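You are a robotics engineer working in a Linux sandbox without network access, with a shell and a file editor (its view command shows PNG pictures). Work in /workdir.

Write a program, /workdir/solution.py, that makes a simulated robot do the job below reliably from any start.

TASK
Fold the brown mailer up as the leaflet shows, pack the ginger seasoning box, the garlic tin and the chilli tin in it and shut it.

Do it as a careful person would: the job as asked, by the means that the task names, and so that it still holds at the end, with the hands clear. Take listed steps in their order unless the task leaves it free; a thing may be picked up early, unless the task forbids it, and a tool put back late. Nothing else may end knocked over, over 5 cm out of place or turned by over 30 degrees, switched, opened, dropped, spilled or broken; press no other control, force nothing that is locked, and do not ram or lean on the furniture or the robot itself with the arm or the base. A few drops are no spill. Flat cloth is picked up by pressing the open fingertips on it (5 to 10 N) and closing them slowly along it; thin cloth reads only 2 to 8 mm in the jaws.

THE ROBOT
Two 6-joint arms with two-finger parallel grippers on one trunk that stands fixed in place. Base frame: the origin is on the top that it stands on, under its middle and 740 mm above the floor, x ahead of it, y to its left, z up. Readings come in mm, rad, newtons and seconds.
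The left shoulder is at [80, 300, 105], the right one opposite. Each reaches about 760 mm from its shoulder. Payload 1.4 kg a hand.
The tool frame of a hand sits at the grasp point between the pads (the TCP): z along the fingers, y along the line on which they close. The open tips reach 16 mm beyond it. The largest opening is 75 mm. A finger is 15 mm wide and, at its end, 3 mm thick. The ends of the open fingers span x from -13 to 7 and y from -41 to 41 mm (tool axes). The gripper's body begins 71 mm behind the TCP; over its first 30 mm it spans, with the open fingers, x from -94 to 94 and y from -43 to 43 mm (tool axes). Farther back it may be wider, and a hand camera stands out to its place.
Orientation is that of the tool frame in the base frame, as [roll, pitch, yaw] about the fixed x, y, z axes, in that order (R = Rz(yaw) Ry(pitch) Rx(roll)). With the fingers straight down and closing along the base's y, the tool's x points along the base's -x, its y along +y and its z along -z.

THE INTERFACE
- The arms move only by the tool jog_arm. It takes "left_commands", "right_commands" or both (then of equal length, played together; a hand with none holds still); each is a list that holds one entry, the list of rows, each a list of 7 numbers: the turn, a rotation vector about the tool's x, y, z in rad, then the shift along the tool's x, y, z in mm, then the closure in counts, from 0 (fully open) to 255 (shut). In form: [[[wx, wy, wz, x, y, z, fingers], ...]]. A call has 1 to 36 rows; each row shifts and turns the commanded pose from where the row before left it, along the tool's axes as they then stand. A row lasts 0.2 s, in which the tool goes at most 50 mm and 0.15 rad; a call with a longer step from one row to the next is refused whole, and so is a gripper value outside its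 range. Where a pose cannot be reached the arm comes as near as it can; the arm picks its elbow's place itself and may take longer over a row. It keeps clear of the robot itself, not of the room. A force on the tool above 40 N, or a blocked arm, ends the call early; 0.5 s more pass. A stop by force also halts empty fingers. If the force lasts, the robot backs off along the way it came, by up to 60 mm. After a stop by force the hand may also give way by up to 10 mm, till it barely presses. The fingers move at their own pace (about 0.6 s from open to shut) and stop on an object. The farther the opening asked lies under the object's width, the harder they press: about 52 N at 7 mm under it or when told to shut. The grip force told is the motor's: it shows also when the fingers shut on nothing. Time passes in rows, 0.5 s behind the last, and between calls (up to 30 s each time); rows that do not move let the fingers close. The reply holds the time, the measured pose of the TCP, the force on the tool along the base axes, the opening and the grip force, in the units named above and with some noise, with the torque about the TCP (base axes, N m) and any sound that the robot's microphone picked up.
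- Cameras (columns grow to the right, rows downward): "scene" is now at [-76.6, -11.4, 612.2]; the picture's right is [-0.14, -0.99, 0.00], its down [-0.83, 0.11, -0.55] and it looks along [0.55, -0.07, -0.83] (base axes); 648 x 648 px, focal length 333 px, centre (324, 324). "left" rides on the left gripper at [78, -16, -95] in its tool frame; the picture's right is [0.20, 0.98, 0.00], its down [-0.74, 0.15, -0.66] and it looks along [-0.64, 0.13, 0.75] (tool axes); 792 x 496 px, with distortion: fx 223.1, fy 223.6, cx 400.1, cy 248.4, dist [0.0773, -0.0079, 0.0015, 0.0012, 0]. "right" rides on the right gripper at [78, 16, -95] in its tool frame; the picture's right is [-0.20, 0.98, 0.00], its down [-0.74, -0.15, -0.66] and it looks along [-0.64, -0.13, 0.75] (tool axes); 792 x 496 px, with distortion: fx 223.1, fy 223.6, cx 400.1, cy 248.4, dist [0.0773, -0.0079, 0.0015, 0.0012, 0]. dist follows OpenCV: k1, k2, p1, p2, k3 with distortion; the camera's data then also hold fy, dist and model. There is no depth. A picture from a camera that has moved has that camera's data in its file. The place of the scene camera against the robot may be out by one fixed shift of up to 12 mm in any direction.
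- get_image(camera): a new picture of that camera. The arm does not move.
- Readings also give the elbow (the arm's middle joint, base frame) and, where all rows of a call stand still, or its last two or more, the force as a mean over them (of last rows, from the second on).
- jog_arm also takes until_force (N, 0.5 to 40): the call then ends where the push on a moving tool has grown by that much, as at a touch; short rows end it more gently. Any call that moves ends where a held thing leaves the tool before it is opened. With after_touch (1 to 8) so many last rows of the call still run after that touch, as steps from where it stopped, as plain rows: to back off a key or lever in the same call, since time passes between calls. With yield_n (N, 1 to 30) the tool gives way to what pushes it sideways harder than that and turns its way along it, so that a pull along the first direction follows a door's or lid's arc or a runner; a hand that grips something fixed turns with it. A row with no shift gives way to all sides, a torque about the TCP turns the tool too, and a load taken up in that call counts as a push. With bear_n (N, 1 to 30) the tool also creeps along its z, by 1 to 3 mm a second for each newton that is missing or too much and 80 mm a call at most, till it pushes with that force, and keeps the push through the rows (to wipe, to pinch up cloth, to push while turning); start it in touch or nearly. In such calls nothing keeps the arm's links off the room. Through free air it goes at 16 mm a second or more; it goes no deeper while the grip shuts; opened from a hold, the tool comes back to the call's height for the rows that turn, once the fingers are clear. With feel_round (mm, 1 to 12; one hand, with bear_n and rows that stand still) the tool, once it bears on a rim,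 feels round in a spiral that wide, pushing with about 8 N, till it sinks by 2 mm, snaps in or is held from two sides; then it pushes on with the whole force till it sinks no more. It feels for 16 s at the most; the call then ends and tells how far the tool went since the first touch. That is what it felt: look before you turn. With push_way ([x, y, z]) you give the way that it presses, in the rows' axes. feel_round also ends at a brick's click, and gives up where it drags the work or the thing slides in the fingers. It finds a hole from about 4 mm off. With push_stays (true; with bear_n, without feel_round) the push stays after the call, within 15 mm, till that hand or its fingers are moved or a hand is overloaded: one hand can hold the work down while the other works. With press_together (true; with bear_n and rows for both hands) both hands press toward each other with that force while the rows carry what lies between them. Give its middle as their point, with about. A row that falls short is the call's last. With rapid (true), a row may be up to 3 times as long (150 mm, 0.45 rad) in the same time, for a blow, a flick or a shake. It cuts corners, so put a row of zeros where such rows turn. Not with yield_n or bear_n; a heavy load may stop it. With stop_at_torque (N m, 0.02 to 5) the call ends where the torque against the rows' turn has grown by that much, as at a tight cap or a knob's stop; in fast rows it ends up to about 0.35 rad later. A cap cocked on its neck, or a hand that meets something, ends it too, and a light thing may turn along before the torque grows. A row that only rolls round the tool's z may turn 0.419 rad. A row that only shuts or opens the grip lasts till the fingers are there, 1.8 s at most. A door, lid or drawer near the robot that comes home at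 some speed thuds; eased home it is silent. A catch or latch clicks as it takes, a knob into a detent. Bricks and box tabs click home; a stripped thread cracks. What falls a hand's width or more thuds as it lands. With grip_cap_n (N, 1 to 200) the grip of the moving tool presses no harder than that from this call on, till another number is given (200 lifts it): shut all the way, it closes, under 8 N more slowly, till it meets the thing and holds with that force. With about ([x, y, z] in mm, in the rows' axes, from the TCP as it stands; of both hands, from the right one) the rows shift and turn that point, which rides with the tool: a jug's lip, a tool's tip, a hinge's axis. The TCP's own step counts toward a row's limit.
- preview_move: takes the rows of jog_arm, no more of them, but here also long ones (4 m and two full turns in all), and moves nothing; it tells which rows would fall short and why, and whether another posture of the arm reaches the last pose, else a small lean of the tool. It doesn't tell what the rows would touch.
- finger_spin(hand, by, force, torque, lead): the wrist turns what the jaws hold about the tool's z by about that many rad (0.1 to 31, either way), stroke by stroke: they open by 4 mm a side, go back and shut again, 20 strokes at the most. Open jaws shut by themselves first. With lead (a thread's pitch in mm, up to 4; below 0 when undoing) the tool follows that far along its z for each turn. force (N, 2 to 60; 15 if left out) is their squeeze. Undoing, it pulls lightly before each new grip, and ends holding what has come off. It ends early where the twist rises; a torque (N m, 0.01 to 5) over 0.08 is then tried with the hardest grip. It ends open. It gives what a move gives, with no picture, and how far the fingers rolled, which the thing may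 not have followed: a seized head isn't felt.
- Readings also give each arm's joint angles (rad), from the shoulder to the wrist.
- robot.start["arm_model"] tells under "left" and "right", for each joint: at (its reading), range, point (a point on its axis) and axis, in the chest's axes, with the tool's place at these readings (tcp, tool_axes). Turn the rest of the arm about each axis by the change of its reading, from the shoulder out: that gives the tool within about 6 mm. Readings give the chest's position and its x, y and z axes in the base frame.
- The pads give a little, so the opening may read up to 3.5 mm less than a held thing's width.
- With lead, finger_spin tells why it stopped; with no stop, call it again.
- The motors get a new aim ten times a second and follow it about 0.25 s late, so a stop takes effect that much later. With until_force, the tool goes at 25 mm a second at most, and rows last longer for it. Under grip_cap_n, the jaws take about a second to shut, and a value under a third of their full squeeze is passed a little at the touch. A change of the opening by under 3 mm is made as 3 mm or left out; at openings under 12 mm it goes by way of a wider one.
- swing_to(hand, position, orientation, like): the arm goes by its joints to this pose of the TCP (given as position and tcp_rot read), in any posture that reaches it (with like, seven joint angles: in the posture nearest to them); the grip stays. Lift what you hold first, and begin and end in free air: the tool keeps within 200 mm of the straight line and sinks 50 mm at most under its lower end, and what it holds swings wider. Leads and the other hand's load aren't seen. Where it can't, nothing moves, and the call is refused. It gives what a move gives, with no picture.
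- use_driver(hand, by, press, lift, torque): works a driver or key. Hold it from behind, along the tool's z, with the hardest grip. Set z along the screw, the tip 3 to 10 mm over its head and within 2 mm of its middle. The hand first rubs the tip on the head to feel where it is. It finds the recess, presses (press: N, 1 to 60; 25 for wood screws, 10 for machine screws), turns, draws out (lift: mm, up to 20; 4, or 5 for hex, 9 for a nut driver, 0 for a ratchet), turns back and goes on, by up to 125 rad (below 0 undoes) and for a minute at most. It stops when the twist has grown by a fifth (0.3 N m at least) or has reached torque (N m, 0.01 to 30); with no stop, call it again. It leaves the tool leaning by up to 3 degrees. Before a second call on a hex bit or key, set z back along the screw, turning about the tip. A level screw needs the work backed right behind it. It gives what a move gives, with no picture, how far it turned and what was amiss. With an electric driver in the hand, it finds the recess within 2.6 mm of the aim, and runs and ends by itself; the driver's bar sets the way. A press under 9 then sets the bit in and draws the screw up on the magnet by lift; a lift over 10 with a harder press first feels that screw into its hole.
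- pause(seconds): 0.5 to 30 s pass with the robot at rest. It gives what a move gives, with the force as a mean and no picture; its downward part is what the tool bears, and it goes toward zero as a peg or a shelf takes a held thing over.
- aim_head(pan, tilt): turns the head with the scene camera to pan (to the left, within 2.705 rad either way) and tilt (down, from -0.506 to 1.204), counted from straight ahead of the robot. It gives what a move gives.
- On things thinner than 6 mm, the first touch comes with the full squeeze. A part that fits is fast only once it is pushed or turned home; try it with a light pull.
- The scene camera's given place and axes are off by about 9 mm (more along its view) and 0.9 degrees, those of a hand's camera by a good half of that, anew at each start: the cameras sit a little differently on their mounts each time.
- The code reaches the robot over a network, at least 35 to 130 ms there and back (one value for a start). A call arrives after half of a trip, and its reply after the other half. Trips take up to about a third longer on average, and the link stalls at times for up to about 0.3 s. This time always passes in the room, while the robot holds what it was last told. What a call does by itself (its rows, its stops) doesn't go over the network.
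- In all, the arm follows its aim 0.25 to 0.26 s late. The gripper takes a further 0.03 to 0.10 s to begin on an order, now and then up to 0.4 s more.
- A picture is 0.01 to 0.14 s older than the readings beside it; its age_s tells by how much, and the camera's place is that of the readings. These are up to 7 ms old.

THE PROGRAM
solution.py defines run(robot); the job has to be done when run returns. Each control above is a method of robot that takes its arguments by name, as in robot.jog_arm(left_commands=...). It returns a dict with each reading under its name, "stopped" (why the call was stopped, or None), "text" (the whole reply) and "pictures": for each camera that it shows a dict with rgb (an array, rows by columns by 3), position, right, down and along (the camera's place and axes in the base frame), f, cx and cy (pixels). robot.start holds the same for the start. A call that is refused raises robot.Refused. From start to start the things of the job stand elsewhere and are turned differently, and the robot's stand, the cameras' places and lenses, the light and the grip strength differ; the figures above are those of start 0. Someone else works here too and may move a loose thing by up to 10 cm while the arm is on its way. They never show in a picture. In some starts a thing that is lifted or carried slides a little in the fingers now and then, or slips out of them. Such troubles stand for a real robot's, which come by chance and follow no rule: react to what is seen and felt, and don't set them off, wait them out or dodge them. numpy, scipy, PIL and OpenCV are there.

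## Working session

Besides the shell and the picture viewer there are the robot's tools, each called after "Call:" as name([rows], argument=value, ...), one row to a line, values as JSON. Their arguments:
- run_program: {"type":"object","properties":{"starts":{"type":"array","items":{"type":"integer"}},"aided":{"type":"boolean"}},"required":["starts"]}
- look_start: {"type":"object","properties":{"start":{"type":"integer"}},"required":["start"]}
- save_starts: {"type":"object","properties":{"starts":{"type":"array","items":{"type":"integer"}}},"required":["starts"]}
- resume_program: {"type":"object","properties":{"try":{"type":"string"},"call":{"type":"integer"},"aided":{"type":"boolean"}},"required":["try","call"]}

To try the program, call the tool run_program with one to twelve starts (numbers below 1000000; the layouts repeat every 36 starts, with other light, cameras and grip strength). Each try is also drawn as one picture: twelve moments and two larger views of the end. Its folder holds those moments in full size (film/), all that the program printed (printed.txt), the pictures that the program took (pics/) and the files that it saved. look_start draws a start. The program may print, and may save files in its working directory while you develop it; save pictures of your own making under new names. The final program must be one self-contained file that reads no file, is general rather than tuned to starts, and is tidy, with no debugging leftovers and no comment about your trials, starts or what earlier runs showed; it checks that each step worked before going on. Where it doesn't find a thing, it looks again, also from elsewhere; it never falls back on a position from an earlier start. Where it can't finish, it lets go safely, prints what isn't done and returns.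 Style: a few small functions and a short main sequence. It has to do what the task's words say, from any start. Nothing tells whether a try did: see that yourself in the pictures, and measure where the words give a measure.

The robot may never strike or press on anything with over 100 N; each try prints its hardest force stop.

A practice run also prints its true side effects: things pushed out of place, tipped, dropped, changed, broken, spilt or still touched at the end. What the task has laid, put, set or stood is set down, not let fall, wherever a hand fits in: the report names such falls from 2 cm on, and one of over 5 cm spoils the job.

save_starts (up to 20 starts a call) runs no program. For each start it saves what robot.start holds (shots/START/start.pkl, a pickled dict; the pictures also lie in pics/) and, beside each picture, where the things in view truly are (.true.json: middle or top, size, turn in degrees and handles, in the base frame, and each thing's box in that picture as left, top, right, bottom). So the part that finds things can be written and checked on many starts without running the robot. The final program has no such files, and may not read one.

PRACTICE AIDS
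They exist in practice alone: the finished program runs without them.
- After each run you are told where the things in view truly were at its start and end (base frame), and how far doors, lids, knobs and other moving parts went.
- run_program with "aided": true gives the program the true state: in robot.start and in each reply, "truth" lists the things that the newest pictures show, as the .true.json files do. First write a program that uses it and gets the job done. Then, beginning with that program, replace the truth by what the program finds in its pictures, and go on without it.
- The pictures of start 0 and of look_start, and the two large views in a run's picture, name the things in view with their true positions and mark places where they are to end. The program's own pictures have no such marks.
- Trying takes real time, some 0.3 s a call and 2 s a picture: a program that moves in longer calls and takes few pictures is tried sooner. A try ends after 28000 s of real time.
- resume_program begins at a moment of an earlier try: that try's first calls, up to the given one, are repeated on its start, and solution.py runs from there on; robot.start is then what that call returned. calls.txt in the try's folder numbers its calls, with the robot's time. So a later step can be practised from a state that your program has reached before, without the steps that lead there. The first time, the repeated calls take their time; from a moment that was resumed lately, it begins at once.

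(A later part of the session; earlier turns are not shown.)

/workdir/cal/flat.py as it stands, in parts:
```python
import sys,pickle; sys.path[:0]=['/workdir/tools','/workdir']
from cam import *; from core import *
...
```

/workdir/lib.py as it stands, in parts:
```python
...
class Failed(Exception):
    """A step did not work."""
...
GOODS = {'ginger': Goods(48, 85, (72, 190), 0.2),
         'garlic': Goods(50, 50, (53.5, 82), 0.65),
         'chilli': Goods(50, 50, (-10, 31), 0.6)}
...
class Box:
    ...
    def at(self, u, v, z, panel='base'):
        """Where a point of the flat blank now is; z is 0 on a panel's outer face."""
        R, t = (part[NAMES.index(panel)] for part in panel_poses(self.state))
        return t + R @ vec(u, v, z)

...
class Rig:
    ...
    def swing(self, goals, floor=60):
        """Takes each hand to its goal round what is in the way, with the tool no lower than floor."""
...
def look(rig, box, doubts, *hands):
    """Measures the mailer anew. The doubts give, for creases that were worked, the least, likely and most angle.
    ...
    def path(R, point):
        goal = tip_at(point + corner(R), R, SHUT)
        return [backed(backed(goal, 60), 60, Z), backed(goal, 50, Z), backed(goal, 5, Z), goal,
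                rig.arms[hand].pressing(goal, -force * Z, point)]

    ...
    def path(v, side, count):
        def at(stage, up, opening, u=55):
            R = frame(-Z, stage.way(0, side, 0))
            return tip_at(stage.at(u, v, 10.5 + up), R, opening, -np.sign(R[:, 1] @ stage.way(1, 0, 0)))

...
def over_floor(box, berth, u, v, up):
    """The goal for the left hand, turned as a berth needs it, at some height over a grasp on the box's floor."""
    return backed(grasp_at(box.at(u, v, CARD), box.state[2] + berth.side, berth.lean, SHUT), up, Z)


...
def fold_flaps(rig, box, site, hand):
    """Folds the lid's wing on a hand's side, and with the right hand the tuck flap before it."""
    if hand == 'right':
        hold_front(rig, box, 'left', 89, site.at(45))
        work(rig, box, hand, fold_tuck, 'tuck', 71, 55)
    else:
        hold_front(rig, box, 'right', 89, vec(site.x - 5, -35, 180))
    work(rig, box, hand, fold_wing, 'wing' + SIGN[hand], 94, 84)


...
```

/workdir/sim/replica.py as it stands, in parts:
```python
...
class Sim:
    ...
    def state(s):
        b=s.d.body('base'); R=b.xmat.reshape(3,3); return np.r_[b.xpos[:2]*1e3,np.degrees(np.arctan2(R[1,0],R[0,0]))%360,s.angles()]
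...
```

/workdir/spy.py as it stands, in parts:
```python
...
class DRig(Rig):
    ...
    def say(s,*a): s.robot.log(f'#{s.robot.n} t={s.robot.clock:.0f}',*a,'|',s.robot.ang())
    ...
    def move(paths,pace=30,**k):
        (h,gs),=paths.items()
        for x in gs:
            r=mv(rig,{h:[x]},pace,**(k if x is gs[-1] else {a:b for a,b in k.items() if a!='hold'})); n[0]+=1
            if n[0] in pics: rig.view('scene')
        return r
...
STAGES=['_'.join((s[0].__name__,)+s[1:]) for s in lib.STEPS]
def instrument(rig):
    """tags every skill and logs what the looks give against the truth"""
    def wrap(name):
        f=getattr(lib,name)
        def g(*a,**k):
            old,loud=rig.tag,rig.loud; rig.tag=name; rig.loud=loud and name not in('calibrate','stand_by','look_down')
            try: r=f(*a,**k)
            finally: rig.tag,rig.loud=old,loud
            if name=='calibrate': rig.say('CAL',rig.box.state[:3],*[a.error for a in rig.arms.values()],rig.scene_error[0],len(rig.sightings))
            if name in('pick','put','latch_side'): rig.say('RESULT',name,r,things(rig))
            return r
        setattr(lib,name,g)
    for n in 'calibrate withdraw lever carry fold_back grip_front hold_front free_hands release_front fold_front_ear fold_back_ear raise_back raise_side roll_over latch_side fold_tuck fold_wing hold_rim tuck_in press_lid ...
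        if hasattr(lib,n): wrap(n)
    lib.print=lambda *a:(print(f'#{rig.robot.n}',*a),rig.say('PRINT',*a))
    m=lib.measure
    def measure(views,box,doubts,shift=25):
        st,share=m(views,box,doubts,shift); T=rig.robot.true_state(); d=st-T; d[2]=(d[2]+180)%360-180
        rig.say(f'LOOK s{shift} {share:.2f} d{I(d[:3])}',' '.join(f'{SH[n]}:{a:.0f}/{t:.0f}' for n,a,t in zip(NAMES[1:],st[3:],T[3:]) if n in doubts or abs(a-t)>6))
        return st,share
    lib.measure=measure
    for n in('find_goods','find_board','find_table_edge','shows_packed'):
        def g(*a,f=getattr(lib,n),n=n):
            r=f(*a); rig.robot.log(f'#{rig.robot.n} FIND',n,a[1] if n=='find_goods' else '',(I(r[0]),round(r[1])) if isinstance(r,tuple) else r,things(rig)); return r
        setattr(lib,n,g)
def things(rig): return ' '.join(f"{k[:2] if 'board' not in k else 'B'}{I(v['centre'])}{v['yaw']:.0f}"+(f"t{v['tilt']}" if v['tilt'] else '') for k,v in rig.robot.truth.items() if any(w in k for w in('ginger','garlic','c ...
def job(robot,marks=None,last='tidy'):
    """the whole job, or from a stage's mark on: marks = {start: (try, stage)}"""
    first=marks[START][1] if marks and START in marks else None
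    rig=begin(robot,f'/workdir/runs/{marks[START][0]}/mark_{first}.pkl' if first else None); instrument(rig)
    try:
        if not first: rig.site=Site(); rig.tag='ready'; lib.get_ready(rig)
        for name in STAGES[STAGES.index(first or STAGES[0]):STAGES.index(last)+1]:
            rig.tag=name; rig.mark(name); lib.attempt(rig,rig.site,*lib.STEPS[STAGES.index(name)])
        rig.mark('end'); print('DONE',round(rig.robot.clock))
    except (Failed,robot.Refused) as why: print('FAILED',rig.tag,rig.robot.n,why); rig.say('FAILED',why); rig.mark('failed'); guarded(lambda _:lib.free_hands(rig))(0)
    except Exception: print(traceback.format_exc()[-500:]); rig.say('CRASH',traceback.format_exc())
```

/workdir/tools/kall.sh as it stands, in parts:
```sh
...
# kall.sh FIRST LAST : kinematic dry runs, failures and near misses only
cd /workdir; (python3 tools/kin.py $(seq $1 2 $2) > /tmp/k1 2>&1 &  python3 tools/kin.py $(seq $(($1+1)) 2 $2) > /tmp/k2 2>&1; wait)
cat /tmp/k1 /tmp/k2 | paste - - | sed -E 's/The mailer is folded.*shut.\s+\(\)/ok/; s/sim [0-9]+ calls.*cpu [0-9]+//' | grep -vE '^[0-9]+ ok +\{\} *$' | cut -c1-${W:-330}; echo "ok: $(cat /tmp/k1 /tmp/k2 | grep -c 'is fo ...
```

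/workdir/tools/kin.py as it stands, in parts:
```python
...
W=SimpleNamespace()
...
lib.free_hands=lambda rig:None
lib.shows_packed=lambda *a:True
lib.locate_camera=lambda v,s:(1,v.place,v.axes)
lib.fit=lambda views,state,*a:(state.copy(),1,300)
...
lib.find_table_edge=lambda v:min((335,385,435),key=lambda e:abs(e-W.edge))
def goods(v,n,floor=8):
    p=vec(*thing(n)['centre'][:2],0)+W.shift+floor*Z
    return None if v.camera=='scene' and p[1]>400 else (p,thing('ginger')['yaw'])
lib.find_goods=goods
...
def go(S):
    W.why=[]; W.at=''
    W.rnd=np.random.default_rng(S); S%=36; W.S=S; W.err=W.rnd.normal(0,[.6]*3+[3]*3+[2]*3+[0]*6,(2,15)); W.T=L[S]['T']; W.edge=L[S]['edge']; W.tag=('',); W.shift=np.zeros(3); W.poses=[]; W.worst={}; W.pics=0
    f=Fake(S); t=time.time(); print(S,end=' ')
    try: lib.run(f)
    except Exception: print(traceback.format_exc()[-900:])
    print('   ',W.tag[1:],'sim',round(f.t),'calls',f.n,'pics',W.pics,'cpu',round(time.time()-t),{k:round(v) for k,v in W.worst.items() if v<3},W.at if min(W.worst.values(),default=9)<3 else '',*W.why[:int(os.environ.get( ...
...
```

```bash
cd /workdir; cat > /tmp/e2.py <<'EOF'
import sys; sys.path.insert(0,'/workdir/tools'); from ed import *
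sub('tools/kin.py',[
("lib.shows_packed=lambda *a:True\n","""lib.bears=lambda *a:True
def packed(v,box,n): return (box.at(*W.lies[n],0),0) if n in W.lies and abs(W.lies[n][1])<90 else None
lib.find_packed=packed
_put,_slide=lib.put,lib.slide
def put(rig,box,n,b):
    _put(rig,box,n,b); W.last=n
    W.lies[n]=(0,b.v) if n in W.lies or not os.environ.get('SLIP') else (W.rnd.uniform(-25,25),W.rnd.choice([-65,-40,40,65,-125,-150]))
def slide(rig,box,b,s,e): _slide(rig,box,b,s,e); W.lies[W.last]=e
lib.put,lib.slide=put,slide
"""),
("def goods(v,n,floor=8):\n","def goods(v,n,floor=8):\n    if n in W.lies: return W.rig.box.at(*W.lies[n],0),180\n"),
("W.why=[]; W.at=''","W.why=[]; W.at=''; W.lies={}"),
("pick put drag_board","pick put slide drag_board")])
sub('spy.py',[
("'shows_packed')","'find_packed')"),
("a[1] if n=='find_goods' else ''","a[1] if n=='find_goods' else a[2] if n=='find_packed' else ''"),
("pick put drag_board","pick put slide drag_board"),
("if name in('pick','put','latch_side')","if name in('pick','put','slide','latch_side')"),
("def things(rig):",'''def provoke(rig,drops):
    """practice only: lets a thing go once at (u, v, up), to try the recovery. drops = {name: (u, v, up)}"""
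    put=lib.put
    def g(rig,box,name,berth):
        if name not in drops: return put(rig,box,name,berth)
        u,v,up=drops.pop(name); at=lambda u,v,up:over_floor(box,berth,u,v,up)
        lib.look(rig,box,{}); rig.swing({'left':at(0,-175,35)},50); rig.move({'left':[at(0,-175,78),at(u,v,78),at(u,v,up)]},25,hold=2)
        rig.move({'left':[(*at(u,v,up)[:2],GOODS[name].width+8)]},hold=2,grip_cap_n=200); rig.move({'left':[at(u,v,85)]},15,hold=3)
        rig.say('PROVOKED',name,things(rig)); raise Failed('provoked')
    lib.put=g
def things(rig):'''),
("def job(robot,marks=None,last='tidy'):","def job(robot,marks=None,last='tidy',drops={}):"),
("instrument(rig)\n    try:","instrument(rig); provoke(rig,dict(drops.get(START,{})))\n    try:")])
EOF
python3 /tmp/e2.py; cat tools/kall.sh; SLIP=1 timeout 500 tools/kall.sh 0 11 2>&1 | cut -c1-220
```

```text
#!/bin/bash
# kall.sh FIRST LAST : kinematic dry runs, failures and near misses only
cd /workdir; (python3 tools/kin.py $(seq $1 2 $2) > /tmp/k1 2>&1 &  python3 tools/kin.py $(seq $(($1+1)) 2 $2) > /tmp/k2 2>&1; wait)
cat /tmp/k1 /tmp/k2 | paste - - | sed -E 's/The mailer is folded.*shut.\s+\(\)/ok/; s/sim [0-9]+ calls.*cpu [0-9]+//' | grep -vE '^[0-9]+ ok +\{\} *$' | cut -c1-${W:-330}; echo "ok: $(cat /tmp/k1 /tmp/k2 | grep -c 'is folded')"
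2 Trying the wing- again: the left arm finds no way to reach the place	The mailer is folded, packed and shut.
    ()  {} 	4 The mailer is folded, packed and shut.
    ()  {('roll_over', 'both'): 3, ('latch_side', 'both'): -1} (271,54,59)(219,-87,42)	6 The mailer is folded, packed and shut.
    ()  {} 	8 The mailer is folded, packed and shut.
    ()  {} 	10 The mailer is folded, packed and shut.
    ()  {} 	1 The mailer is folded, packed and shut.
    ()  {} 	3 The mailer is folded, packed and shut.
    ()  {} 	5 The mailer is folded, packed and shut.
    ()  {} 	7 The mailer is folded, packed and shut.
    ()  {} 	9 The mailer is folded, packed and shut.
    ()  {} 	11 The mailer is folded, packed and shut.
    ()  {} 	
ok: 12
```

```bash
cd /workdir; cat > /tmp/k2.py <<'EOF'
import sys; sys.path.insert(0,'/workdir/tools')
import kin; from kin import *
w=lib.withdraw
def g(rig,hand): print(rig.box.state[:3],rig.box['back'],rig.box['lid'],*W.why,sep='\n'); w(rig,hand)
lib.withdraw=g
go(2)
EOF
SLIP=1 python3 /tmp/k2.py | cut -c1-200; grep -h "MARK fold_flaps_left\|fold_wing L" runs/053_start1{11,15,22,24,27,35,41}/log.txt | grep -A1 MARK | grep fold_wing | sed -E 's/.*\| //' | cut -c1-60
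```

```text
2 Trying the wing- again: the left arm finds no way to reach the place
[274.6 -37.2 179.3]
90.0
-15.84609876868723
room -0.04@0/12 q(1,31,83,90,20,-94) p(378,153,112)
room -0.04@0/12 q(3,30,80,90,26,-89) p(378,152,114)
room -0.07@0/12 q(6,31,75,92,33,-86) p(379,151,116)
room -0.07@0/12 q(-1,32,86,92,13,-100) p(377,154,111)
The mailer is folded, packed and shut.
    () sim 891 calls 639 pics 123 cpu 13 {} 
T(269,-34,2)181 fr=90 ba=91 tu?65 fe+?90 be+=90 ou+=90 to+=9
T(271,-32,2)181 fr=89 ba=91 li=-3 tu?66 fe+?90 be+=90 ou+=90
T(271,-37,2)180 fr=90 ba=91 tu?66 fe+?90 be+=90 ou+=90 to+=9
T(265,-37,2)180 t1 fr=90 ba=90 tu?66 fe+?90 be+=90 ou+=90 to
T(269,-38,2)180 fr=90 ba=91 li=-7 tu?65 fe+?90 be+=90 ou+=90
T(272,-38,2)181 fr=90 ba=91 tu?65 fe+?90 be+=90 ou+=90 to+=9
T(275,-29,2)181 t1 fr=89 ba=90 tu?64 fe+?90 be+=90 ou+=90 to
```

```bash
cd /workdir; sed -i "s/hold_front(rig, box, 'right', 89, vec(site.x - 5, -35, 180))/hold_front(rig, box, 'right', 89, vec(min(site.x - 5, 267), -35, 180))/" src/g_main.py; python3 tools/build.py; cp lib.py /tmp/lib_054.py; cat > solution.py <<'EOF'
import sys; sys.path.insert(0,'/workdir')
from spy import *
def run(robot):
    job(robot,drops={146:{'ginger':(5,-55,60)},147:{'garlic':(-10,-66,50),'chilli':(22,60,50)},149:{'garlic':(0,0,78)},151:{'chilli':(0,-128,78)},153:{'garlic':(0,30,78)},154:{'ginger':(0,-95,78)}})
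EOF
```

```text
(no output)
```

Call:
run_program(starts=[108,112,131,139,142,144,146,147,149,151,153,154], aided=true)

```text
start 108: the program ran to its end; ended at 1153 s after 889 calls; force stops 1, the hardest at 40 N; side effects: none; picture: runs/054_start108/film.png
truly, at the start (base frame, mm): brown mailer middle [301.0, -265.0, 2.0], turned 104.0 degrees; ginger seasoning box middle [303.0, 116.0, 17.0], turned 104.0 degrees; brown mailer inside top [298.0, -266.0, 3.0], turned 104.0 degrees; garlic tin middle [216.0, 94.0, 17.0], turned 104.0 degrees; chilli tin middle [128.0, 72.0, 17.0], turned 104.0 degrees; brown mailer front wall middle [387.0, -243.0, 2.0], turned to 0.0 degrees (shut 90.0, open 0.0); brown mailer left front ear middle [415.0, -360.0, 2.0], turned to -0.0 degrees (shut 90.0, open 0.0); brown mailer left outer wall middle [333.0, -391.0, 2.0], turned to -0.0 degrees (shut 90.0, open 0.0); brown mailer left wall top middle [342.0, -425.0, 2.0], turned to 0.0 degrees (shut 90.0, open 0.0); brown mailer left inner wall middle [350.0, -458.0, 2.0], turned to 0.0 degrees (shut 90.0, open 0.0); brown mailer right front ear middle [356.0, -127.0, 2.0], turned to -0.0 degrees (shut 90.0, open 0.0); brown mailer back wall middle [216.0, -286.0, 2.0], turned to -0.0 degrees (shut 90.0, open 0.0); brown mailer left back ear middle [247.0, -402.0, 2.0], turned to 0.0 degrees (shut 90.0, open 0.0); brown mailer right outer wall middle [270.0, -139.0, 2.0], turned to -0.0 degrees (shut 90.0, open 0.0); brown mailer right wall top middle [261.0, -105.0, 2.0], turned to 0.0 degrees (shut 90.0, open 0.0); brown mailer right back ear middle [188.0, -169.0, 2.0], turned to 0.0 degrees (shut 90.0, open 0.0)
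truly, at the end (base frame, mm): brown mailer middle [158.0, -150.0, 2.0], turned -85.0 degrees; ginger seasoning box middle [170.0, -147.0, 12.0], turned -175.0 degrees; brown mailer inside top [162.0, -150.0, 3.0], turned -85.0 degrees; garlic tin middle [193.0, -201.0, 12.0], turned 18.0 degrees; chilli tin middle [182.0, -92.0, 12.0], turned -3.0 degrees; brown mailer right lid wing middle [240.0, -253.0, 118.0], turned to -1.5 degrees (shut 90.0, open 0.0); brown mailer tuck flap middle [251.0, -141.0, 197.0], turned to -0.9 degrees (shut 90.0, open 0.0); brown mailer lid middle [229.0, -144.0, 117.0], turned to -15.5 degrees (shut 90.0, open 0.0); brown mailer right wall top middle [166.0, -245.0, 64.0], turned to 92.7 degrees (shut 90.0, open 0.0); brown mailer right outer wall middle [167.0, -248.0, 33.0], turned to 89.6 degrees (shut 90.0, open 0.0); brown mailer right inner wall middle [166.0, -241.0, 33.0], turned to 86.6 degrees (shut 90.0, open 0.0); brown mailer back wall middle [214.0, -145.0, 33.0], turned to 89.9 degrees (shut 90.0, open 0.0); brown mailer front wall middle [101.0, -155.0, 33.0], turned to 89.7 degrees (shut 90.0, open 0.0); brown mailer left lid wing middle [222.0, -34.0, 117.0], turned to -7.5 degrees (shut 90.0, open 0.0); brown mailer left wall top middle [149.0, -55.0, 65.0], turned to 89.7 degrees (shut 90.0, open 0.0); brown mailer left back ear middle [180.0, -52.0, 32.0], turned to 89.5 degrees (shut 90.0, open 0.0)
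truly, parts that move: brown mailer front wall turns from 90 (shut) to 0 (open) degrees: 0 at the start, 0 to 107 on the way, 89.7 at the end; brown mailer left front ear turns from 90 (shut) to 0 (open) degrees: -0 at the start, -0 to 148.8 on the way, 89.5 at the end; brown mailer left outer wall turns from 90 (shut) to 0 (open) degrees: -0 at the start, -0 to 90.4 on the way, 89.6 at the end; brown mailer left wall top turns from 90 (shut) to 0 (open) degrees: 0 at the start, -0.1 to 97.8 on the way, 89.7 at the end; brown mailer left inner wall turns from 90 (shut) to 0 (open) degrees: 0 at the start, -0.1 to 111.2 on the way, 89.7 at the end; brown mailer right front ear turns from 90 (shut) to 0 (open) degrees: -0 at the start, -0 to 154.2 on the way, 89.5 at the end; brown mailer back wall turns from 90 (shut) to 0 (open) degrees: -0 at the start, -0.3 to 148.4 on the way, 89.9 at the end; brown mailer left back ear turns from 90 (shut) to 0 (open) degrees: 0 at the start, -28.2 to 140.1 on the way, 89.5 at the end
#569 Trying the tuck again: the right arm finds no way to reach the place
#580 Trying the tuck again: the right arm finds no way to reach the place
#591 Trying the tuck again: the right arm finds no way to reach the place
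#602 Trouble at fold_flaps right - the tuck will not fold
#623 Trying the tuck again: the right arm finds no way to reach the place
#630 Trying the tuck again: the right arm finds no way to reach the place
#641 Trying the tuck again: the right arm finds no way to reach the place
#646 Trouble at fold_flaps right - the tuck will not fold
#670 Trying the tuck again: the right arm finds no way to reach the place
#700 Trying the wing+ again: the right arm finds no way to reach the place
#705 Trying the wing+ again: the right arm finds no way to reach the place
#727 Trying the wing- again: the left arm finds no way to reach the place
#732 Trying the wing- again: the left arm finds no way to reach the place
#737 Trying the wing- again: the left arm finds no way to reach the place
#742 Trouble at fold_flaps left - the wing- will not fold
#759 Trying the wing- again: the left arm finds no way to reach the place
#766 Trying the wing- again: the left arm finds no way to reach the place
#771 Trying the wing- again: the left arm finds no way to reach the place
#776 Trouble at fold_flaps left - the wing- will not fold
#793 Trying the wing- again: the left arm finds no way to reach the place
#838 Trouble at shut - the right hand does not find the rim
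DONE 1153

start 112: the program ran to its end; ended at 898 s after 545 calls; force stops 1, the hardest at 40 N; side effects: none; picture: runs/054_start112/film.png
truly, at the start (base frame, mm): brown mailer middle [224.0, 173.0, 2.0], turned 106.0 degrees; ginger seasoning box middle [285.0, 628.0, 17.0], turned 127.0 degrees; brown mailer inside top [220.0, 172.0, 3.0], turned 106.0 degrees; garlic tin middle [213.0, 575.0, 17.0], turned 127.0 degrees; chilli tin middle [140.0, 521.0, 17.0], turned 127.0 degrees; brown mailer right front ear middle [275.0, 312.0, 2.0], turned to -0.0 degrees (shut 90.0, open 0.0); brown mailer front wall middle [309.0, 197.0, 2.0], turned to 0.0 degrees (shut 90.0, open 0.0); brown mailer right outer wall middle [189.0, 299.0, 2.0], turned to -0.0 degrees (shut 90.0, open 0.0); brown mailer left front ear middle [340.0, 82.0, 2.0], turned to -0.0 degrees (shut 90.0, open 0.0); brown mailer left outer wall middle [260.0, 48.0, 2.0], turned to -0.0 degrees (shut 90.0, open 0.0); brown mailer right back ear middle [108.0, 265.0, 2.0], turned to 0.0 degrees (shut 90.0, open 0.0); brown mailer back wall middle [139.0, 149.0, 2.0], turned to -0.0 degrees (shut 90.0, open 0.0); brown mailer left inner wall middle [278.0, -18.0, 2.0], turned to 0.0 degrees (shut 90.0, open 0.0); brown mailer left wall top middle [269.0, 15.0, 2.0], turned to 0.0 degrees (shut 90.0, open 0.0); white prep board middle [213.0, 575.0, 4.0], turned 127.0 degrees; brown mailer left back ear middle [173.0, 34.0, 2.0], turned to 0.0 degrees (shut 90.0, open 0.0)
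truly, at the end (base frame, mm): brown mailer left wall top middle [266.0, 126.0, 65.0], turned to 88.9 degrees (shut 90.0, open 0.0); brown mailer right wall top middle [263.0, -65.0, 65.0], turned to 90.3 degrees (shut 90.0, open 0.0); brown mailer left outer wall middle [266.0, 129.0, 33.0], turned to 89.6 degrees (shut 90.0, open 0.0); brown mailer left inner wall middle [266.0, 122.0, 34.0], turned to 90.5 degrees (shut 90.0, open 0.0); brown mailer left lid wing middle [267.0, 116.0, 39.0], turned to 93.0 degrees (shut 90.0, open 0.0); brown mailer right outer wall middle [263.0, -68.0, 33.0], turned to 89.6 degrees (shut 90.0, open 0.0); brown mailer right inner wall middle [264.0, -61.0, 34.0], turned to 89.1 degrees (shut 90.0, open 0.0); brown mailer right lid wing middle [265.0, -55.0, 39.0], turned to 92.8 degrees (shut 90.0, open 0.0); brown mailer lid middle [265.0, 31.0, 62.0], turned to 91.2 degrees (shut 90.0, open 0.0); brown mailer front wall middle [208.0, 31.0, 33.0], turned to 89.2 degrees (shut 90.0, open 0.0); brown mailer tuck flap middle [211.0, 31.0, 32.0], turned to 88.4 degrees (shut 90.0, open 0.0); brown mailer back wall middle [321.0, 30.0, 33.0], turned to 91.1 degrees (shut 90.0, open 0.0); white prep board middle [213.0, 575.0, 4.0], turned 127.0 degrees; mailer leaflet middle [-197.0, 306.0, 133.0], turned 82.0 degrees
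truly, parts that move: brown mailer right front ear turns from 90 (shut) to 0 (open) degrees: -0 at the start, -0 to 165 on the way, 89.5 at the end; brown mailer front wall turns from 90 (shut) to 0 (open) degrees: 0 at the start, 0 to 106.5 on the way, 89.2 at the end; brown mailer right outer wall turns from 90 (shut) to 0 (open) degrees: -0 at the start, -0 to 90.4 on the way, 89.6 at the end; brown mailer left front ear turns from 90 (shut) to 0 (open) degrees: -0 at the start, -0 to 146.1 on the way, 89.5 at the end; brown mailer left outer wall turns from 90 (shut) to 0 (open) degrees: -0 at the start, -0 to 90.4 on the way, 89.6 at the end; brown mailer right back ear turns from 90 (shut) to 0 (open) degrees: 0 at the start, -15.3 to 141.6 on the way, 89.5 at the end; brown mailer back wall turns from 90 (shut) to 0 (open) degrees: -0 at the start, -0.2 to 149.7 on the way, 91.1 at the end; brown mailer left inner wall turns from 90 (shut) to 0 (open) degrees: 0 at the start, 0 to 110.6 on the way, 90.5 at the end
DONE 898

start 131: the program ran to its end; ended at 897 s after 556 calls; force stops 1, the hardest at 40 N; side effects: none; picture: runs/054_start131/film.png
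truly, at the start (base frame, mm): brown mailer middle [229.0, 201.0, 2.0], turned 77.0 degrees; ginger seasoning box middle [222.0, 558.0, 17.0], turned 84.0 degrees; brown mailer inside top [225.0, 202.0, 3.0], turned 77.0 degrees; garlic tin middle [133.0, 567.0, 17.0], turned 84.0 degrees; chilli tin middle [43.0, 577.0, 17.0], turned 84.0 degrees; brown mailer right front ear middle [340.0, 298.0, 2.0], turned to -0.0 degrees (shut 90.0, open 0.0); brown mailer front wall middle [314.0, 181.0, 2.0], turned to -0.0 degrees (shut 90.0, open 0.0); brown mailer right outer wall middle [258.0, 327.0, 2.0], turned to -0.0 degrees (shut 90.0, open 0.0); brown mailer right wall top middle [266.0, 361.0, 2.0], turned to 0.0 degrees (shut 90.0, open 0.0); brown mailer right inner wall middle [273.0, 395.0, 2.0], turned to 0.0 degrees (shut 90.0, open 0.0); brown mailer right back ear middle [171.0, 337.0, 2.0], turned to 0.0 degrees (shut 90.0, open 0.0); brown mailer left front ear middle [286.0, 64.0, 2.0], turned to -0.0 degrees (shut 90.0, open 0.0); brown mailer back wall middle [143.0, 220.0, 2.0], turned to -0.0 degrees (shut 90.0, open 0.0); brown mailer left outer wall middle [200.0, 74.0, 2.0], turned to -0.0 degrees (shut 90.0, open 0.0); brown mailer right lid wing middle [83.0, 347.0, 2.0], turned to 0.0 degrees (shut 90.0, open 0.0); brown mailer left wall top middle [192.0, 40.0, 2.0], turned to 0.0 degrees (shut 90.0, open 0.0)
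truly, at the end (base frame, mm): brown mailer left wall top middle [262.0, 124.0, 65.0], turned to 88.7 degrees (shut 90.0, open 0.0); brown mailer right wall top middle [260.0, -66.0, 65.0], turned to 89.7 degrees (shut 90.0, open 0.0); brown mailer left outer wall middle [262.0, 127.0, 33.0], turned to 89.6 degrees (shut 90.0, open 0.0); brown mailer left inner wall middle [262.0, 120.0, 34.0], turned to 90.7 degrees (shut 90.0, open 0.0); brown mailer left lid wing middle [263.0, 115.0, 39.0], turned to 92.4 degrees (shut 90.0, open 0.0); brown mailer right outer wall middle [260.0, -70.0, 33.0], turned to 89.6 degrees (shut 90.0, open 0.0); brown mailer right inner wall middle [260.0, -63.0, 34.0], turned to 89.6 degrees (shut 90.0, open 0.0); brown mailer right lid wing middle [261.0, -57.0, 39.0], turned to 93.8 degrees (shut 90.0, open 0.0); brown mailer lid middle [261.0, 29.0, 62.0], turned to 91.3 degrees (shut 90.0, open 0.0); brown mailer front wall middle [204.0, 29.0, 33.0], turned to 89.4 degrees (shut 90.0, open 0.0); brown mailer tuck flap middle [207.0, 29.0, 32.0], turned to 88.2 degrees (shut 90.0, open 0.0); brown mailer back wall middle [317.0, 29.0, 33.0], turned to 91.0 degrees (shut 90.0, open 0.0); white prep board middle [133.0, 567.0, 4.0], turned 84.0 degrees
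truly, parts that move: brown mailer right front ear turns from 90 (shut) to 0 (open) degrees: -0 at the start, -0 to 157.7 on the way, 89.5 at the end; brown mailer front wall turns from 90 (shut) to 0 (open) degrees: -0 at the start, -0 to 122.6 on the way, 89.4 at the end; brown mailer right outer wall turns from 90 (shut) to 0 (open) degrees: -0 at the start, -0 to 90.4 on the way, 89.6 at the end; brown mailer right wall top turns from 90 (shut) to 0 (open) degrees: 0 at the start, -0.2 to 99.2 on the way, 89.7 at the end; brown mailer right inner wall turns from 90 (shut) to 0 (open) degrees: 0 at the start, -0.1 to 108.3 on the way, 89.6 at the end; brown mailer right back ear turns from 90 (shut) to 0 (open) degrees: 0 at the start, -15.4 to 151.2 on the way, 89.5 at the end; brown mailer left front ear turns from 90 (shut) to 0 (open) degrees: -0 at the start, -0 to 148.3 on the way, 89.5 at the end; brown mailer back wall turns from 90 (shut) to 0 (open) degrees: -0 at the start, -0.1 to 149.4 on the way, 91 at the end
DONE 896

start 139: the program ran to its end; ended at 971 s after 586 calls; force stops 0; side effects: none; picture: runs/054_start139/film.png
truly, at the start (base frame, mm): brown mailer middle [238.0, 214.0, 2.0], turned 86.0 degrees; ginger seasoning box middle [166.0, 572.0, 17.0], turned 116.0 degrees; brown mailer inside top [234.0, 215.0, 3.0], turned 86.0 degrees; garlic tin middle [85.0, 533.0, 17.0], turned 116.0 degrees; chilli tin middle [4.0, 493.0, 17.0], turned 116.0 degrees; brown mailer right front ear middle [333.0, 328.0, 2.0], turned to -0.0 degrees (shut 90.0, open 0.0); brown mailer front wall middle [326.0, 208.0, 2.0], turned to -0.0 degrees (shut 90.0, open 0.0); brown mailer right outer wall middle [247.0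, 344.0, 2.0], turned to -0.0 degrees (shut 90.0, open 0.0); brown mailer right wall top middle [250.0, 379.0, 2.0], turned to 0.0 degrees (shut 90.0, open 0.0); brown mailer right inner wall middle [252.0, 413.0, 2.0], turned to 0.0 degrees (shut 90.0, open 0.0); brown mailer left front ear middle [317.0, 89.0, 2.0], turned to -0.0 degrees (shut 90.0, open 0.0); brown mailer back wall middle [150.0, 220.0, 2.0], turned to -0.0 degrees (shut 90.0, open 0.0); brown mailer left outer wall middle [230.0, 85.0, 2.0], turned to -0.0 degrees (shut 90.0, open 0.0); brown mailer left wall top middle [227.0, 50.0, 2.0], turned to 0.0 degrees (shut 90.0, open 0.0); brown mailer left back ear middle [144.0, 101.0, 2.0], turned to 0.0 degrees (shut 90.0, open 0.0); brown mailer left inner wall middle [225.0, 16.0, 2.0], turned to 0.0 degrees (shut 90.0, open 0.0)
truly, at the end (base frame, mm): ginger seasoning box middle [256.0, 35.0, 12.0], turned 0.0 degrees; brown mailer left wall top middle [255.0, 127.0, 65.0], turned to 88.7 degrees (shut 90.0, open 0.0); brown mailer right wall top middle [255.0, -63.0, 65.0], turned to 88.7 degrees (shut 90.0, open 0.0); brown mailer left outer wall middle [255.0, 130.0, 33.0], turned to 89.6 degrees (shut 90.0, open 0.0); brown mailer left lid wing middle [253.0, 117.0, 51.0], turned to 93.1 degrees (shut 90.0, open 0.0); brown mailer left inner wall middle [255.0, 123.0, 34.0], turned to 90.6 degrees (shut 90.0, open 0.0); brown mailer right lid wing middle [253.0, -54.0, 51.0], turned to 92.4 degrees (shut 90.0, open 0.0); brown mailer right outer wall middle [255.0, -67.0, 33.0], turned to 89.6 degrees (shut 90.0, open 0.0); brown mailer right inner wall middle [255.0, -60.0, 34.0], turned to 90.6 degrees (shut 90.0, open 0.0); brown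 mailer lid middle [257.0, 32.0, 74.0], turned to 79.6 degrees (shut 90.0, open 0.0); brown mailer tuck flap middle [202.0, 32.0, 56.0], turned to 98.0 degrees (shut 90.0, open 0.0); brown mailer front wall middle [198.0, 32.0, 33.0], turned to 89.3 degrees (shut 90.0, open 0.0); brown mailer back wall middle [312.0, 32.0, 33.0], turned to 90.3 degrees (shut 90.0, open 0.0); white prep board middle [85.0, 533.0, 4.0], turned 116.0 degrees
truly, parts that move: brown mailer right front ear turns from 90 (shut) to 0 (open) degrees: -0 at the start, -0 to 147.4 on the way, 89.5 at the end; brown mailer front wall turns from 90 (shut) to 0 (open) degrees: -0 at the start, -0 to 117 on the way, 89.3 at the end; brown mailer right outer wall turns from 90 (shut) to 0 (open) degrees: -0 at the start, -0.1 to 90.4 on the way, 89.6 at the end; brown mailer right wall top turns from 90 (shut) to 0 (open) degrees: 0 at the start, -0.2 to 99.3 on the way, 88.7 at the end; brown mailer right inner wall turns from 90 (shut) to 0 (open) degrees: 0 at the start, -0.1 to 112.1 on the way, 90.6 at the end; brown mailer left front ear turns from 90 (shut) to 0 (open) degrees: -0 at the start, -0 to 144.4 on the way, 89.5 at the end; brown mailer back wall turns from 90 (shut) to 0 (open) degrees: -0 at the start, -0.1 to 153.5 on the way, 90.3 at the end; brown mailer left outer wall turns from 90 (shut) to 0 (open) degrees: -0 at the start, -0 to 90.4 on the way, 89.6 at the end
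DONE 970

start 142: the program ran to its end; ended at 873 s after 558 calls; force stops 1, the hardest at 40 N; side effects: none; picture: runs/054_start142/film.png
truly, at the start (base frame, mm): brown mailer middle [225.0, 177.0, 2.0], turned 88.0 degrees; ginger seasoning box middle [220.0, 508.0, 17.0], turned 23.0 degrees; brown mailer inside top [221.0, 177.0, 3.0], turned 88.0 degrees; garlic tin middle [185.0, 591.0, 17.0], turned 23.0 degrees; chilli tin middle [151.0, 674.0, 17.0], turned 23.0 degrees; brown mailer right front ear middle [316.0, 293.0, 2.0], turned to -0.0 degrees (shut 90.0, open 0.0); brown mailer front wall middle [312.0, 173.0, 2.0], turned to 0.0 degrees (shut 90.0, open 0.0); brown mailer right outer wall middle [230.0, 307.0, 2.0], turned to -0.0 degrees (shut 90.0, open 0.0); brown mailer right wall top middle [231.0, 342.0, 2.0], turned to 0.0 degrees (shut 90.0, open 0.0); brown mailer right inner wall middle [233.0, 376.0, 2.0], turned to 0.0 degrees (shut 90.0, open 0.0); brown mailer right back ear middle [143.0, 300.0, 2.0], turned to 0.0 degrees (shut 90.0, open 0.0); brown mailer left front ear middle [306.0, 53.0, 2.0], turned to -0.0 degrees (shut 90.0, open 0.0); brown mailer back wall middle [137.0, 180.0, 2.0], turned to -0.0 degrees (shut 90.0, open 0.0); brown mailer left outer wall middle [219.0, 47.0, 2.0], turned to -0.0 degrees (shut 90.0, open 0.0); brown mailer left inner wall middle [217.0, -22.0, 2.0], turned to 0.0 degrees (shut 90.0, open 0.0); brown mailer left wall top middle [218.0, 12.0, 2.0], turned to 0.0 degrees (shut 90.0, open 0.0)
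truly, at the end (base frame, mm): brown mailer left wall top middle [265.0, 127.0, 65.0], turned to 88.8 degrees (shut 90.0, open 0.0); brown mailer right wall top middle [267.0, -63.0, 65.0], turned to 89.2 degrees (shut 90.0, open 0.0); brown mailer left outer wall middle [265.0, 130.0, 33.0], turned to 89.6 degrees (shut 90.0, open 0.0); brown mailer left inner wall middle [265.0, 123.0, 34.0], turned to 90.6 degrees (shut 90.0, open 0.0); brown mailer left lid wing middle [266.0, 117.0, 39.0], turned to 94.3 degrees (shut 90.0, open 0.0); brown mailer right outer wall middle [267.0, -67.0, 33.0], turned to 89.6 degrees (shut 90.0, open 0.0); brown mailer right inner wall middle [267.0, -60.0, 34.0], turned to 90.1 degrees (shut 90.0, open 0.0); brown mailer right lid wing middle [267.0, -54.0, 39.0], turned to 92.4 degrees (shut 90.0, open 0.0); brown mailer lid middle [266.0, 32.0, 62.0], turned to 91.2 degrees (shut 90.0, open 0.0); brown mailer front wall middle [209.0, 31.0, 33.0], turned to 89.2 degrees (shut 90.0, open 0.0); brown mailer tuck flap middle [212.0, 31.0, 32.0], turned to 88.4 degrees (shut 90.0, open 0.0); brown mailer back wall middle [322.0, 32.0, 33.0], turned to 91.1 degrees (shut 90.0, open 0.0); white prep board middle [185.0, 591.0, 4.0], turned 23.0 degrees; mailer leaflet middle [-200.0, 271.0, 133.0], turned 101.0 degrees
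truly, parts that move: brown mailer right front ear turns from 90 (shut) to 0 (open) degrees: -0 at the start, -0 to 154.1 on the way, 89.5 at the end; brown mailer front wall turns from 90 (shut) to 0 (open) degrees: 0 at the start, 0 to 120.1 on the way, 89.2 at the end; brown mailer right outer wall turns from 90 (shut) to 0 (open) degrees: -0 at the start, -0 to 90.4 on the way, 89.6 at the end; brown mailer right wall top turns from 90 (shut) to 0 (open) degrees: 0 at the start, -0.1 to 98.9 on the way, 89.2 at the end; brown mailer right inner wall turns from 90 (shut) to 0 (open) degrees: 0 at the start, 0 to 109.2 on the way, 90.1 at the end; brown mailer right back ear turns from 90 (shut) to 0 (open) degrees: 0 at the start, -14.5 to 142 on the way, 89.5 at the end; brown mailer left front ear turns from 90 (shut) to 0 (open) degrees: -0 at the start, -0 to 156.6 on the way, 89.5 at the end; brown mailer back wall turns from 90 (shut) to 0 (open) degrees: -0 at the start, -0.2 to 149.2 on the way, 91.1 at the end
DONE 873

start 144: the program ran to its end; ended at 931 s after 621 calls; force stops 0; side effects: none; picture: runs/054_start144/film.png
truly, at the start (base frame, mm): brown mailer middle [301.0, -265.0, 2.0], turned 104.0 degrees; ginger seasoning box middle [303.0, 116.0, 17.0], turned 104.0 degrees; brown mailer inside top [298.0, -266.0, 3.0], turned 104.0 degrees; garlic tin middle [216.0, 94.0, 17.0], turned 104.0 degrees; chilli tin middle [128.0, 72.0, 17.0], turned 104.0 degrees; brown mailer front wall middle [387.0, -243.0, 2.0], turned to 0.0 degrees (shut 90.0, open 0.0); brown mailer left front ear middle [415.0, -360.0, 2.0], turned to -0.0 degrees (shut 90.0, open 0.0); brown mailer left outer wall middle [333.0,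 -391.0, 2.0], turned to -0.0 degrees (shut 90.0, open 0.0); brown mailer left wall top middle [342.0, -425.0, 2.0], turned to 0.0 degrees (shut 90.0, open 0.0); brown mailer left inner wall middle [350.0, -458.0, 2.0], turned to 0.0 degrees (shut 90.0, open 0.0); brown mailer right front ear middle [356.0, -127.0, 2.0], turned to -0.0 degrees (shut 90.0, open 0.0); brown mailer back wall middle [216.0, -286.0, 2.0], turned to -0.0 degrees (shut 90.0, open 0.0); brown mailer left back ear middle [247.0, -402.0, 2.0], turned to 0.0 degrees (shut 90.0, open 0.0); brown mailer right outer wall middle [270.0, -139.0, 2.0], turned to -0.0 degrees (shut 90.0, open 0.0); brown mailer right wall top middle [261.0, -105.0, 2.0], turned to 0.0 degrees (shut 90.0, open 0.0); brown mailer right back ear middle [188.0, -169.0, 2.0], turned to 0.0 degrees (shut 90.0, open 0.0)
truly, at the end (base frame, mm): brown mailer right wall top middle [271.0, -207.0, 65.0], turned to 89.6 degrees (shut 90.0, open 0.0); brown mailer right lid wing middle [272.0, -197.0, 39.0], turned to 94.2 degrees (shut 90.0, open 0.0); brown mailer right outer wall middle [271.0, -210.0, 33.0], turned to 89.6 degrees (shut 90.0, open 0.0); brown mailer right inner wall middle [271.0, -203.0, 34.0], turned to 89.8 degrees (shut 90.0, open 0.0); brown mailer lid middle [273.0, -112.0, 62.0], turned to 91.2 degrees (shut 90.0, open 0.0); brown mailer front wall middle [216.0, -111.0, 33.0], turned to 89.2 degrees (shut 90.0, open 0.0); brown mailer tuck flap middle [219.0, -111.0, 32.0], turned to 88.4 degrees (shut 90.0, open 0.0); brown mailer back wall middle [328.0, -113.0, 33.0], turned to 91.1 degrees (shut 90.0, open 0.0); brown mailer left wall top middle [274.0, -17.0, 65.0], turned to 88.4 degrees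 (shut 90.0, open 0.0); brown mailer left lid wing middle [275.0, -26.0, 39.0], turned to 93.7 degrees (shut 90.0, open 0.0); brown mailer left inner wall middle [274.0, -21.0, 34.0], turned to 90.9 degrees (shut 90.0, open 0.0); brown mailer left outer wall middle [274.0, -13.0, 33.0], turned to 89.6 degrees (shut 90.0, open 0.0); white prep board middle [239.0, 110.0, 4.0], turned 103.0 degrees; mailer leaflet middle [-146.0, -283.0, 133.0], turned 97.0 degrees
truly, parts that move: brown mailer front wall turns from 90 (shut) to 0 (open) degrees: 0 at the start, 0 to 106.7 on the way, 89.2 at the end; brown mailer left front ear turns from 90 (shut) to 0 (open) degrees: -0 at the start, -0 to 151.5 on the way, 89.5 at the end; brown mailer left outer wall turns from 90 (shut) to 0 (open) degrees: -0 at the start, -0 to 90.4 on the way, 89.6 at the end; brown mailer left wall top turns from 90 (shut) to 0 (open) degrees: 0 at the start, 0 to 98.1 on the way, 88.4 at the end; brown mailer left inner wall turns from 90 (shut) to 0 (open) degrees: 0 at the start, 0 to 110 on the way, 90.9 at the end; brown mailer right front ear turns from 90 (shut) to 0 (open) degrees: -0 at the start, -0 to 153.3 on the way, 89.5 at the end; brown mailer back wall turns from 90 (shut) to 0 (open) degrees: -0 at the start, -0.1 to 149 on the way, 91.1 at the end; brown mailer left back ear turns from 90 (shut) to 0 (open) degrees: 0 at the start, -30.8 to 142.8 on the way, 89.5 at the end
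DONE 931

start 146: the program ran to its end; ended at 767 s after 540 calls; force stops 1, the hardest at 40 N; side effects: kit ginger was dropped, not set down; ginger seasoning box was let fall 6 cm into its place; picture: runs/054_start146/film.png
truly, at the start (base frame, mm): brown mailer middle [262.0, 179.0, 2.0], turned 67.0 degrees; ginger seasoning box middle [297.0, 602.0, 17.0], turned 100.0 degrees; brown mailer inside top [258.0, 181.0, 3.0], turned 67.0 degrees; garlic tin middle [208.0, 587.0, 17.0], turned 100.0 degrees; chilli tin middle [120.0, 571.0, 17.0], turned 100.0 degrees; brown mailer right front ear middle [389.0, 256.0, 2.0], turned to -0.0 degrees (shut 90.0, open 0.0); brown mailer right wall top middle [327.0, 331.0, 2.0], turned to 0.0 degrees (shut 90.0, open 0.0); brown mailer right outer wall middle [313.0, 299.0, 2.0], turned to -0.0 degrees (shut 90.0, open 0.0); brown mailer right inner wall middle [340.0, 362.0, 2.0], turned to 0.0 degrees (shut 90.0, open 0.0); brown mailer front wall middle [343.0, 145.0, 2.0], turned to 0.0 degrees (shut 90.0, open 0.0); brown mailer right back ear middle [229.0, 324.0, 2.0], turned to 0.0 degrees (shut 90.0, open 0.0); brown mailer back wall middle [181.0, 214.0, 2.0], turned to -0.0 degrees (shut 90.0, open 0.0); brown mailer left front ear middle [295.0, 35.0, 2.0], turned to -0.0 degrees (shut 90.0, open 0.0); brown mailer lid middle [101.0, 248.0, 2.0], turned to -0.0 degrees (shut 90.0, open 0.0); brown mailer left outer wall middle [211.0, 60.0, 2.0], turned to -0.0 degrees (shut 90.0, open 0.0); brown mailer left back ear middle [135.0, 103.0, 2.0], turned to 0.0 degrees (shut 90.0, open 0.0)
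truly, at the end (base frame, mm): brown mailer middle [270.0, -49.0, 2.0], turned -91.0 degrees; ginger seasoning box middle [266.0, 10.0, 12.0], turned -2.0 degrees; brown mailer inside top [274.0, -49.0, 3.0], turned -91.0 degrees; garlic tin middle [208.0, 587.0, 17.0], turned 100.0 degrees; chilli tin middle [120.0, 571.0, 17.0], turned 100.0 degrees; brown mailer right lid wing middle [324.0, -161.0, 120.0], turned to 0.2 degrees (shut 90.0, open 0.0); brown mailer tuck flap middle [329.0, -50.0, 202.0], turned to 0.8 degrees (shut 90.0, open 0.0); brown mailer right wall top middle [268.0, -144.0, 65.0], turned to 89.0 degrees (shut 90.0, open 0.0); brown mailer left lid wing middle [332.0, 60.0, 120.0], turned to -6.4 degrees (shut 90.0, open 0.0); brown mailer lid middle [327.0, -50.0, 119.0], turned to -3.3 degrees (shut 90.0, open 0.0); brown mailer right outer wall middle [268.0, -148.0, 33.0], turned to 89.6 degrees (shut 90.0, open 0.0); brown mailer right inner wall middle [268.0, -140.0, 34.0], turned to 90.3 degrees (shut 90.0, open 0.0); brown mailer left wall top middle [272.0, 46.0, 65.0], turned to 89.1 degrees (shut 90.0, open 0.0); brown mailer left outer wall middle [272.0, 49.0, 33.0], turned to 89.6 degrees (shut 90.0, open 0.0); brown mailer back wall middle [325.0, -50.0, 33.0], turned to 91.2 degrees (shut 90.0, open 0.0); brown mailer left inner wall middle [271.0, 42.0, 34.0], turned to 90.3 degrees (shut 90.0, open 0.0)
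truly, parts that move: brown mailer right front ear turns from 90 (shut) to 0 (open) degrees: -0 at the start, -0 to 152.3 on the way, 89.5 at the end; brown mailer right wall top turns from 90 (shut) to 0 (open) degrees: 0 at the start, -0.2 to 99.4 on the way, 89 at the end; brown mailer right outer wall turns from 90 (shut) to 0 (open) degrees: -0 at the start, -0 to 90.4 on the way, 89.6 at the end; brown mailer right inner wall turns from 90 (shut) to 0 (open) degrees: 0 at the start, -0.1 to 106.8 on the way, 90.3 at the end; brown mailer front wall turns from 90 (shut) to 0 (open) degrees: 0 at the start, 0 to 107 on the way, 89.4 at the end; brown mailer right back ear turns from 90 (shut) to 0 (open) degrees: 0 at the start, -12.7 to 145.5 on the way, 89.5 at the end; brown mailer back wall turns from 90 (shut) to 0 (open) degrees: -0 at the start, -0.1 to 148.2 on the way, 91.2 at the end; brown mailer left front ear turns from 90 (shut) to 0 (open) degrees: -0 at the start, -0 to 146.4 on the way, 89.5 at the end
#378 Trouble at pack ginger - provoked
#415 Trouble at pack ginger - the ginger is not to be seen
#455 Trouble at pack ginger - the ginger is not to be seen
#494 Trouble at pack ginger - the ginger is not to be seen
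#533 Trouble at pack ginger - the ginger is not to be seen
FAILED pack_ginger 533 pack ginger and what comes after it

start 147: the program ran to its end; ended at 912 s after 700 calls; force stops 1, the hardest at 40 N; side effects: chilli tin was let fall 4 cm into its place; picture: runs/054_start147/film.png
truly, at the start (base frame, mm): brown mailer middle [241.0, 168.0, 2.0], turned 107.0 degrees; ginger seasoning box middle [1.0, 601.0, 17.0], turned -100.0 degrees; brown mailer inside top [237.0, 167.0, 3.0], turned 107.0 degrees; garlic tin middle [89.0, 585.0, 17.0], turned -100.0 degrees; chilli tin middle [178.0, 569.0, 17.0], turned -100.0 degrees; brown mailer right front ear middle [290.0, 308.0, 2.0], turned to -0.0 degrees (shut 90.0, open 0.0); brown mailer front wall middle [325.0, 193.0, 2.0], turned to 0.0 degrees (shut 90.0, open 0.0); brown mailer right outer wall middle [204.0, 293.0, 2.0], turned to -0.0 degrees (shut 90.0, open 0.0); brown mailer right wall top middle [194.0, 326.0, 2.0], turned to 0.0 degrees (shut 90.0, open 0.0); brown mailer left front ear middle [359.0, 78.0, 2.0], turned to -0.0 degrees (shut 90.0, open 0.0); brown mailer right inner wall middle [184.0, 359.0, 2.0], turned to 0.0 degrees (shut 90.0, open 0.0); brown mailer right back ear middle [124.0, 258.0, 2.0], turned to 0.0 degrees (shut 90.0, open 0.0); brown mailer left outer wall middle [278.0, 43.0, 2.0], turned to -0.0 degrees (shut 90.0, open 0.0); brown mailer back wall middle [157.0, 143.0, 2.0], turned to -0.0 degrees (shut 90.0, open 0.0); brown mailer left inner wall middle [298.0, -23.0, 2.0], turned to 0.0 degrees (shut 90.0, open 0.0); brown mailer left wall top middle [288.0, 10.0, 2.0], turned to 0.0 degrees (shut 90.0, open 0.0)
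truly, at the end (base frame, mm): brown mailer middle [279.0, -31.0, 2.0], turned -98.0 degrees; ginger seasoning box middle [297.0, 32.0, 12.0], turned 172.0 degrees; brown mailer inside top [283.0, -31.0, 3.0], turned -98.0 degrees; garlic tin middle [293.0, -19.0, 12.0], turned 32.0 degrees; chilli tin middle [242.0, -73.0, 28.0], turned 69.0 degrees; brown mailer right lid wing middle [324.0, -148.0, 120.0], turned to 0.2 degrees (shut 90.0, open 0.0); brown mailer tuck flap middle [346.0, -40.0, 202.0], turned to 0.3 degrees (shut 90.0, open 0.0); brown mailer left lid wing middle [355.0, 70.0, 119.0], turned to -5.2 degrees (shut 90.0, open 0.0); brown mailer right wall top middle [266.0, -125.0, 65.0], turned to 90.1 degrees (shut 90.0, open 0.0); brown mailer right outer wall middle [266.0, -129.0, 33.0], turned to 89.6 degrees (shut 90.0, open 0.0); brown mailer lid middle [338.0, -39.0, 119.0], turned to -6.4 degrees (shut 90.0, open 0.0); brown mailer right inner wall middle [267.0, -121.0, 34.0], turned to 89.2 degrees (shut 90.0, open 0.0); brown mailer left wall top middle [291.0, 63.0, 65.0], turned to 88.9 degrees (shut 90.0, open 0.0); brown mailer left outer wall middle [292.0, 67.0, 33.0], turned to 89.6 degrees (shut 90.0, open 0.0); brown mailer left inner wall middle [291.0, 60.0, 34.0], turned to 90.5 degrees (shut 90.0, open 0.0); brown mailer back wall middle [334.0, -38.0, 33.0], turned to 91.1 degrees (shut 90.0, open 0.0)
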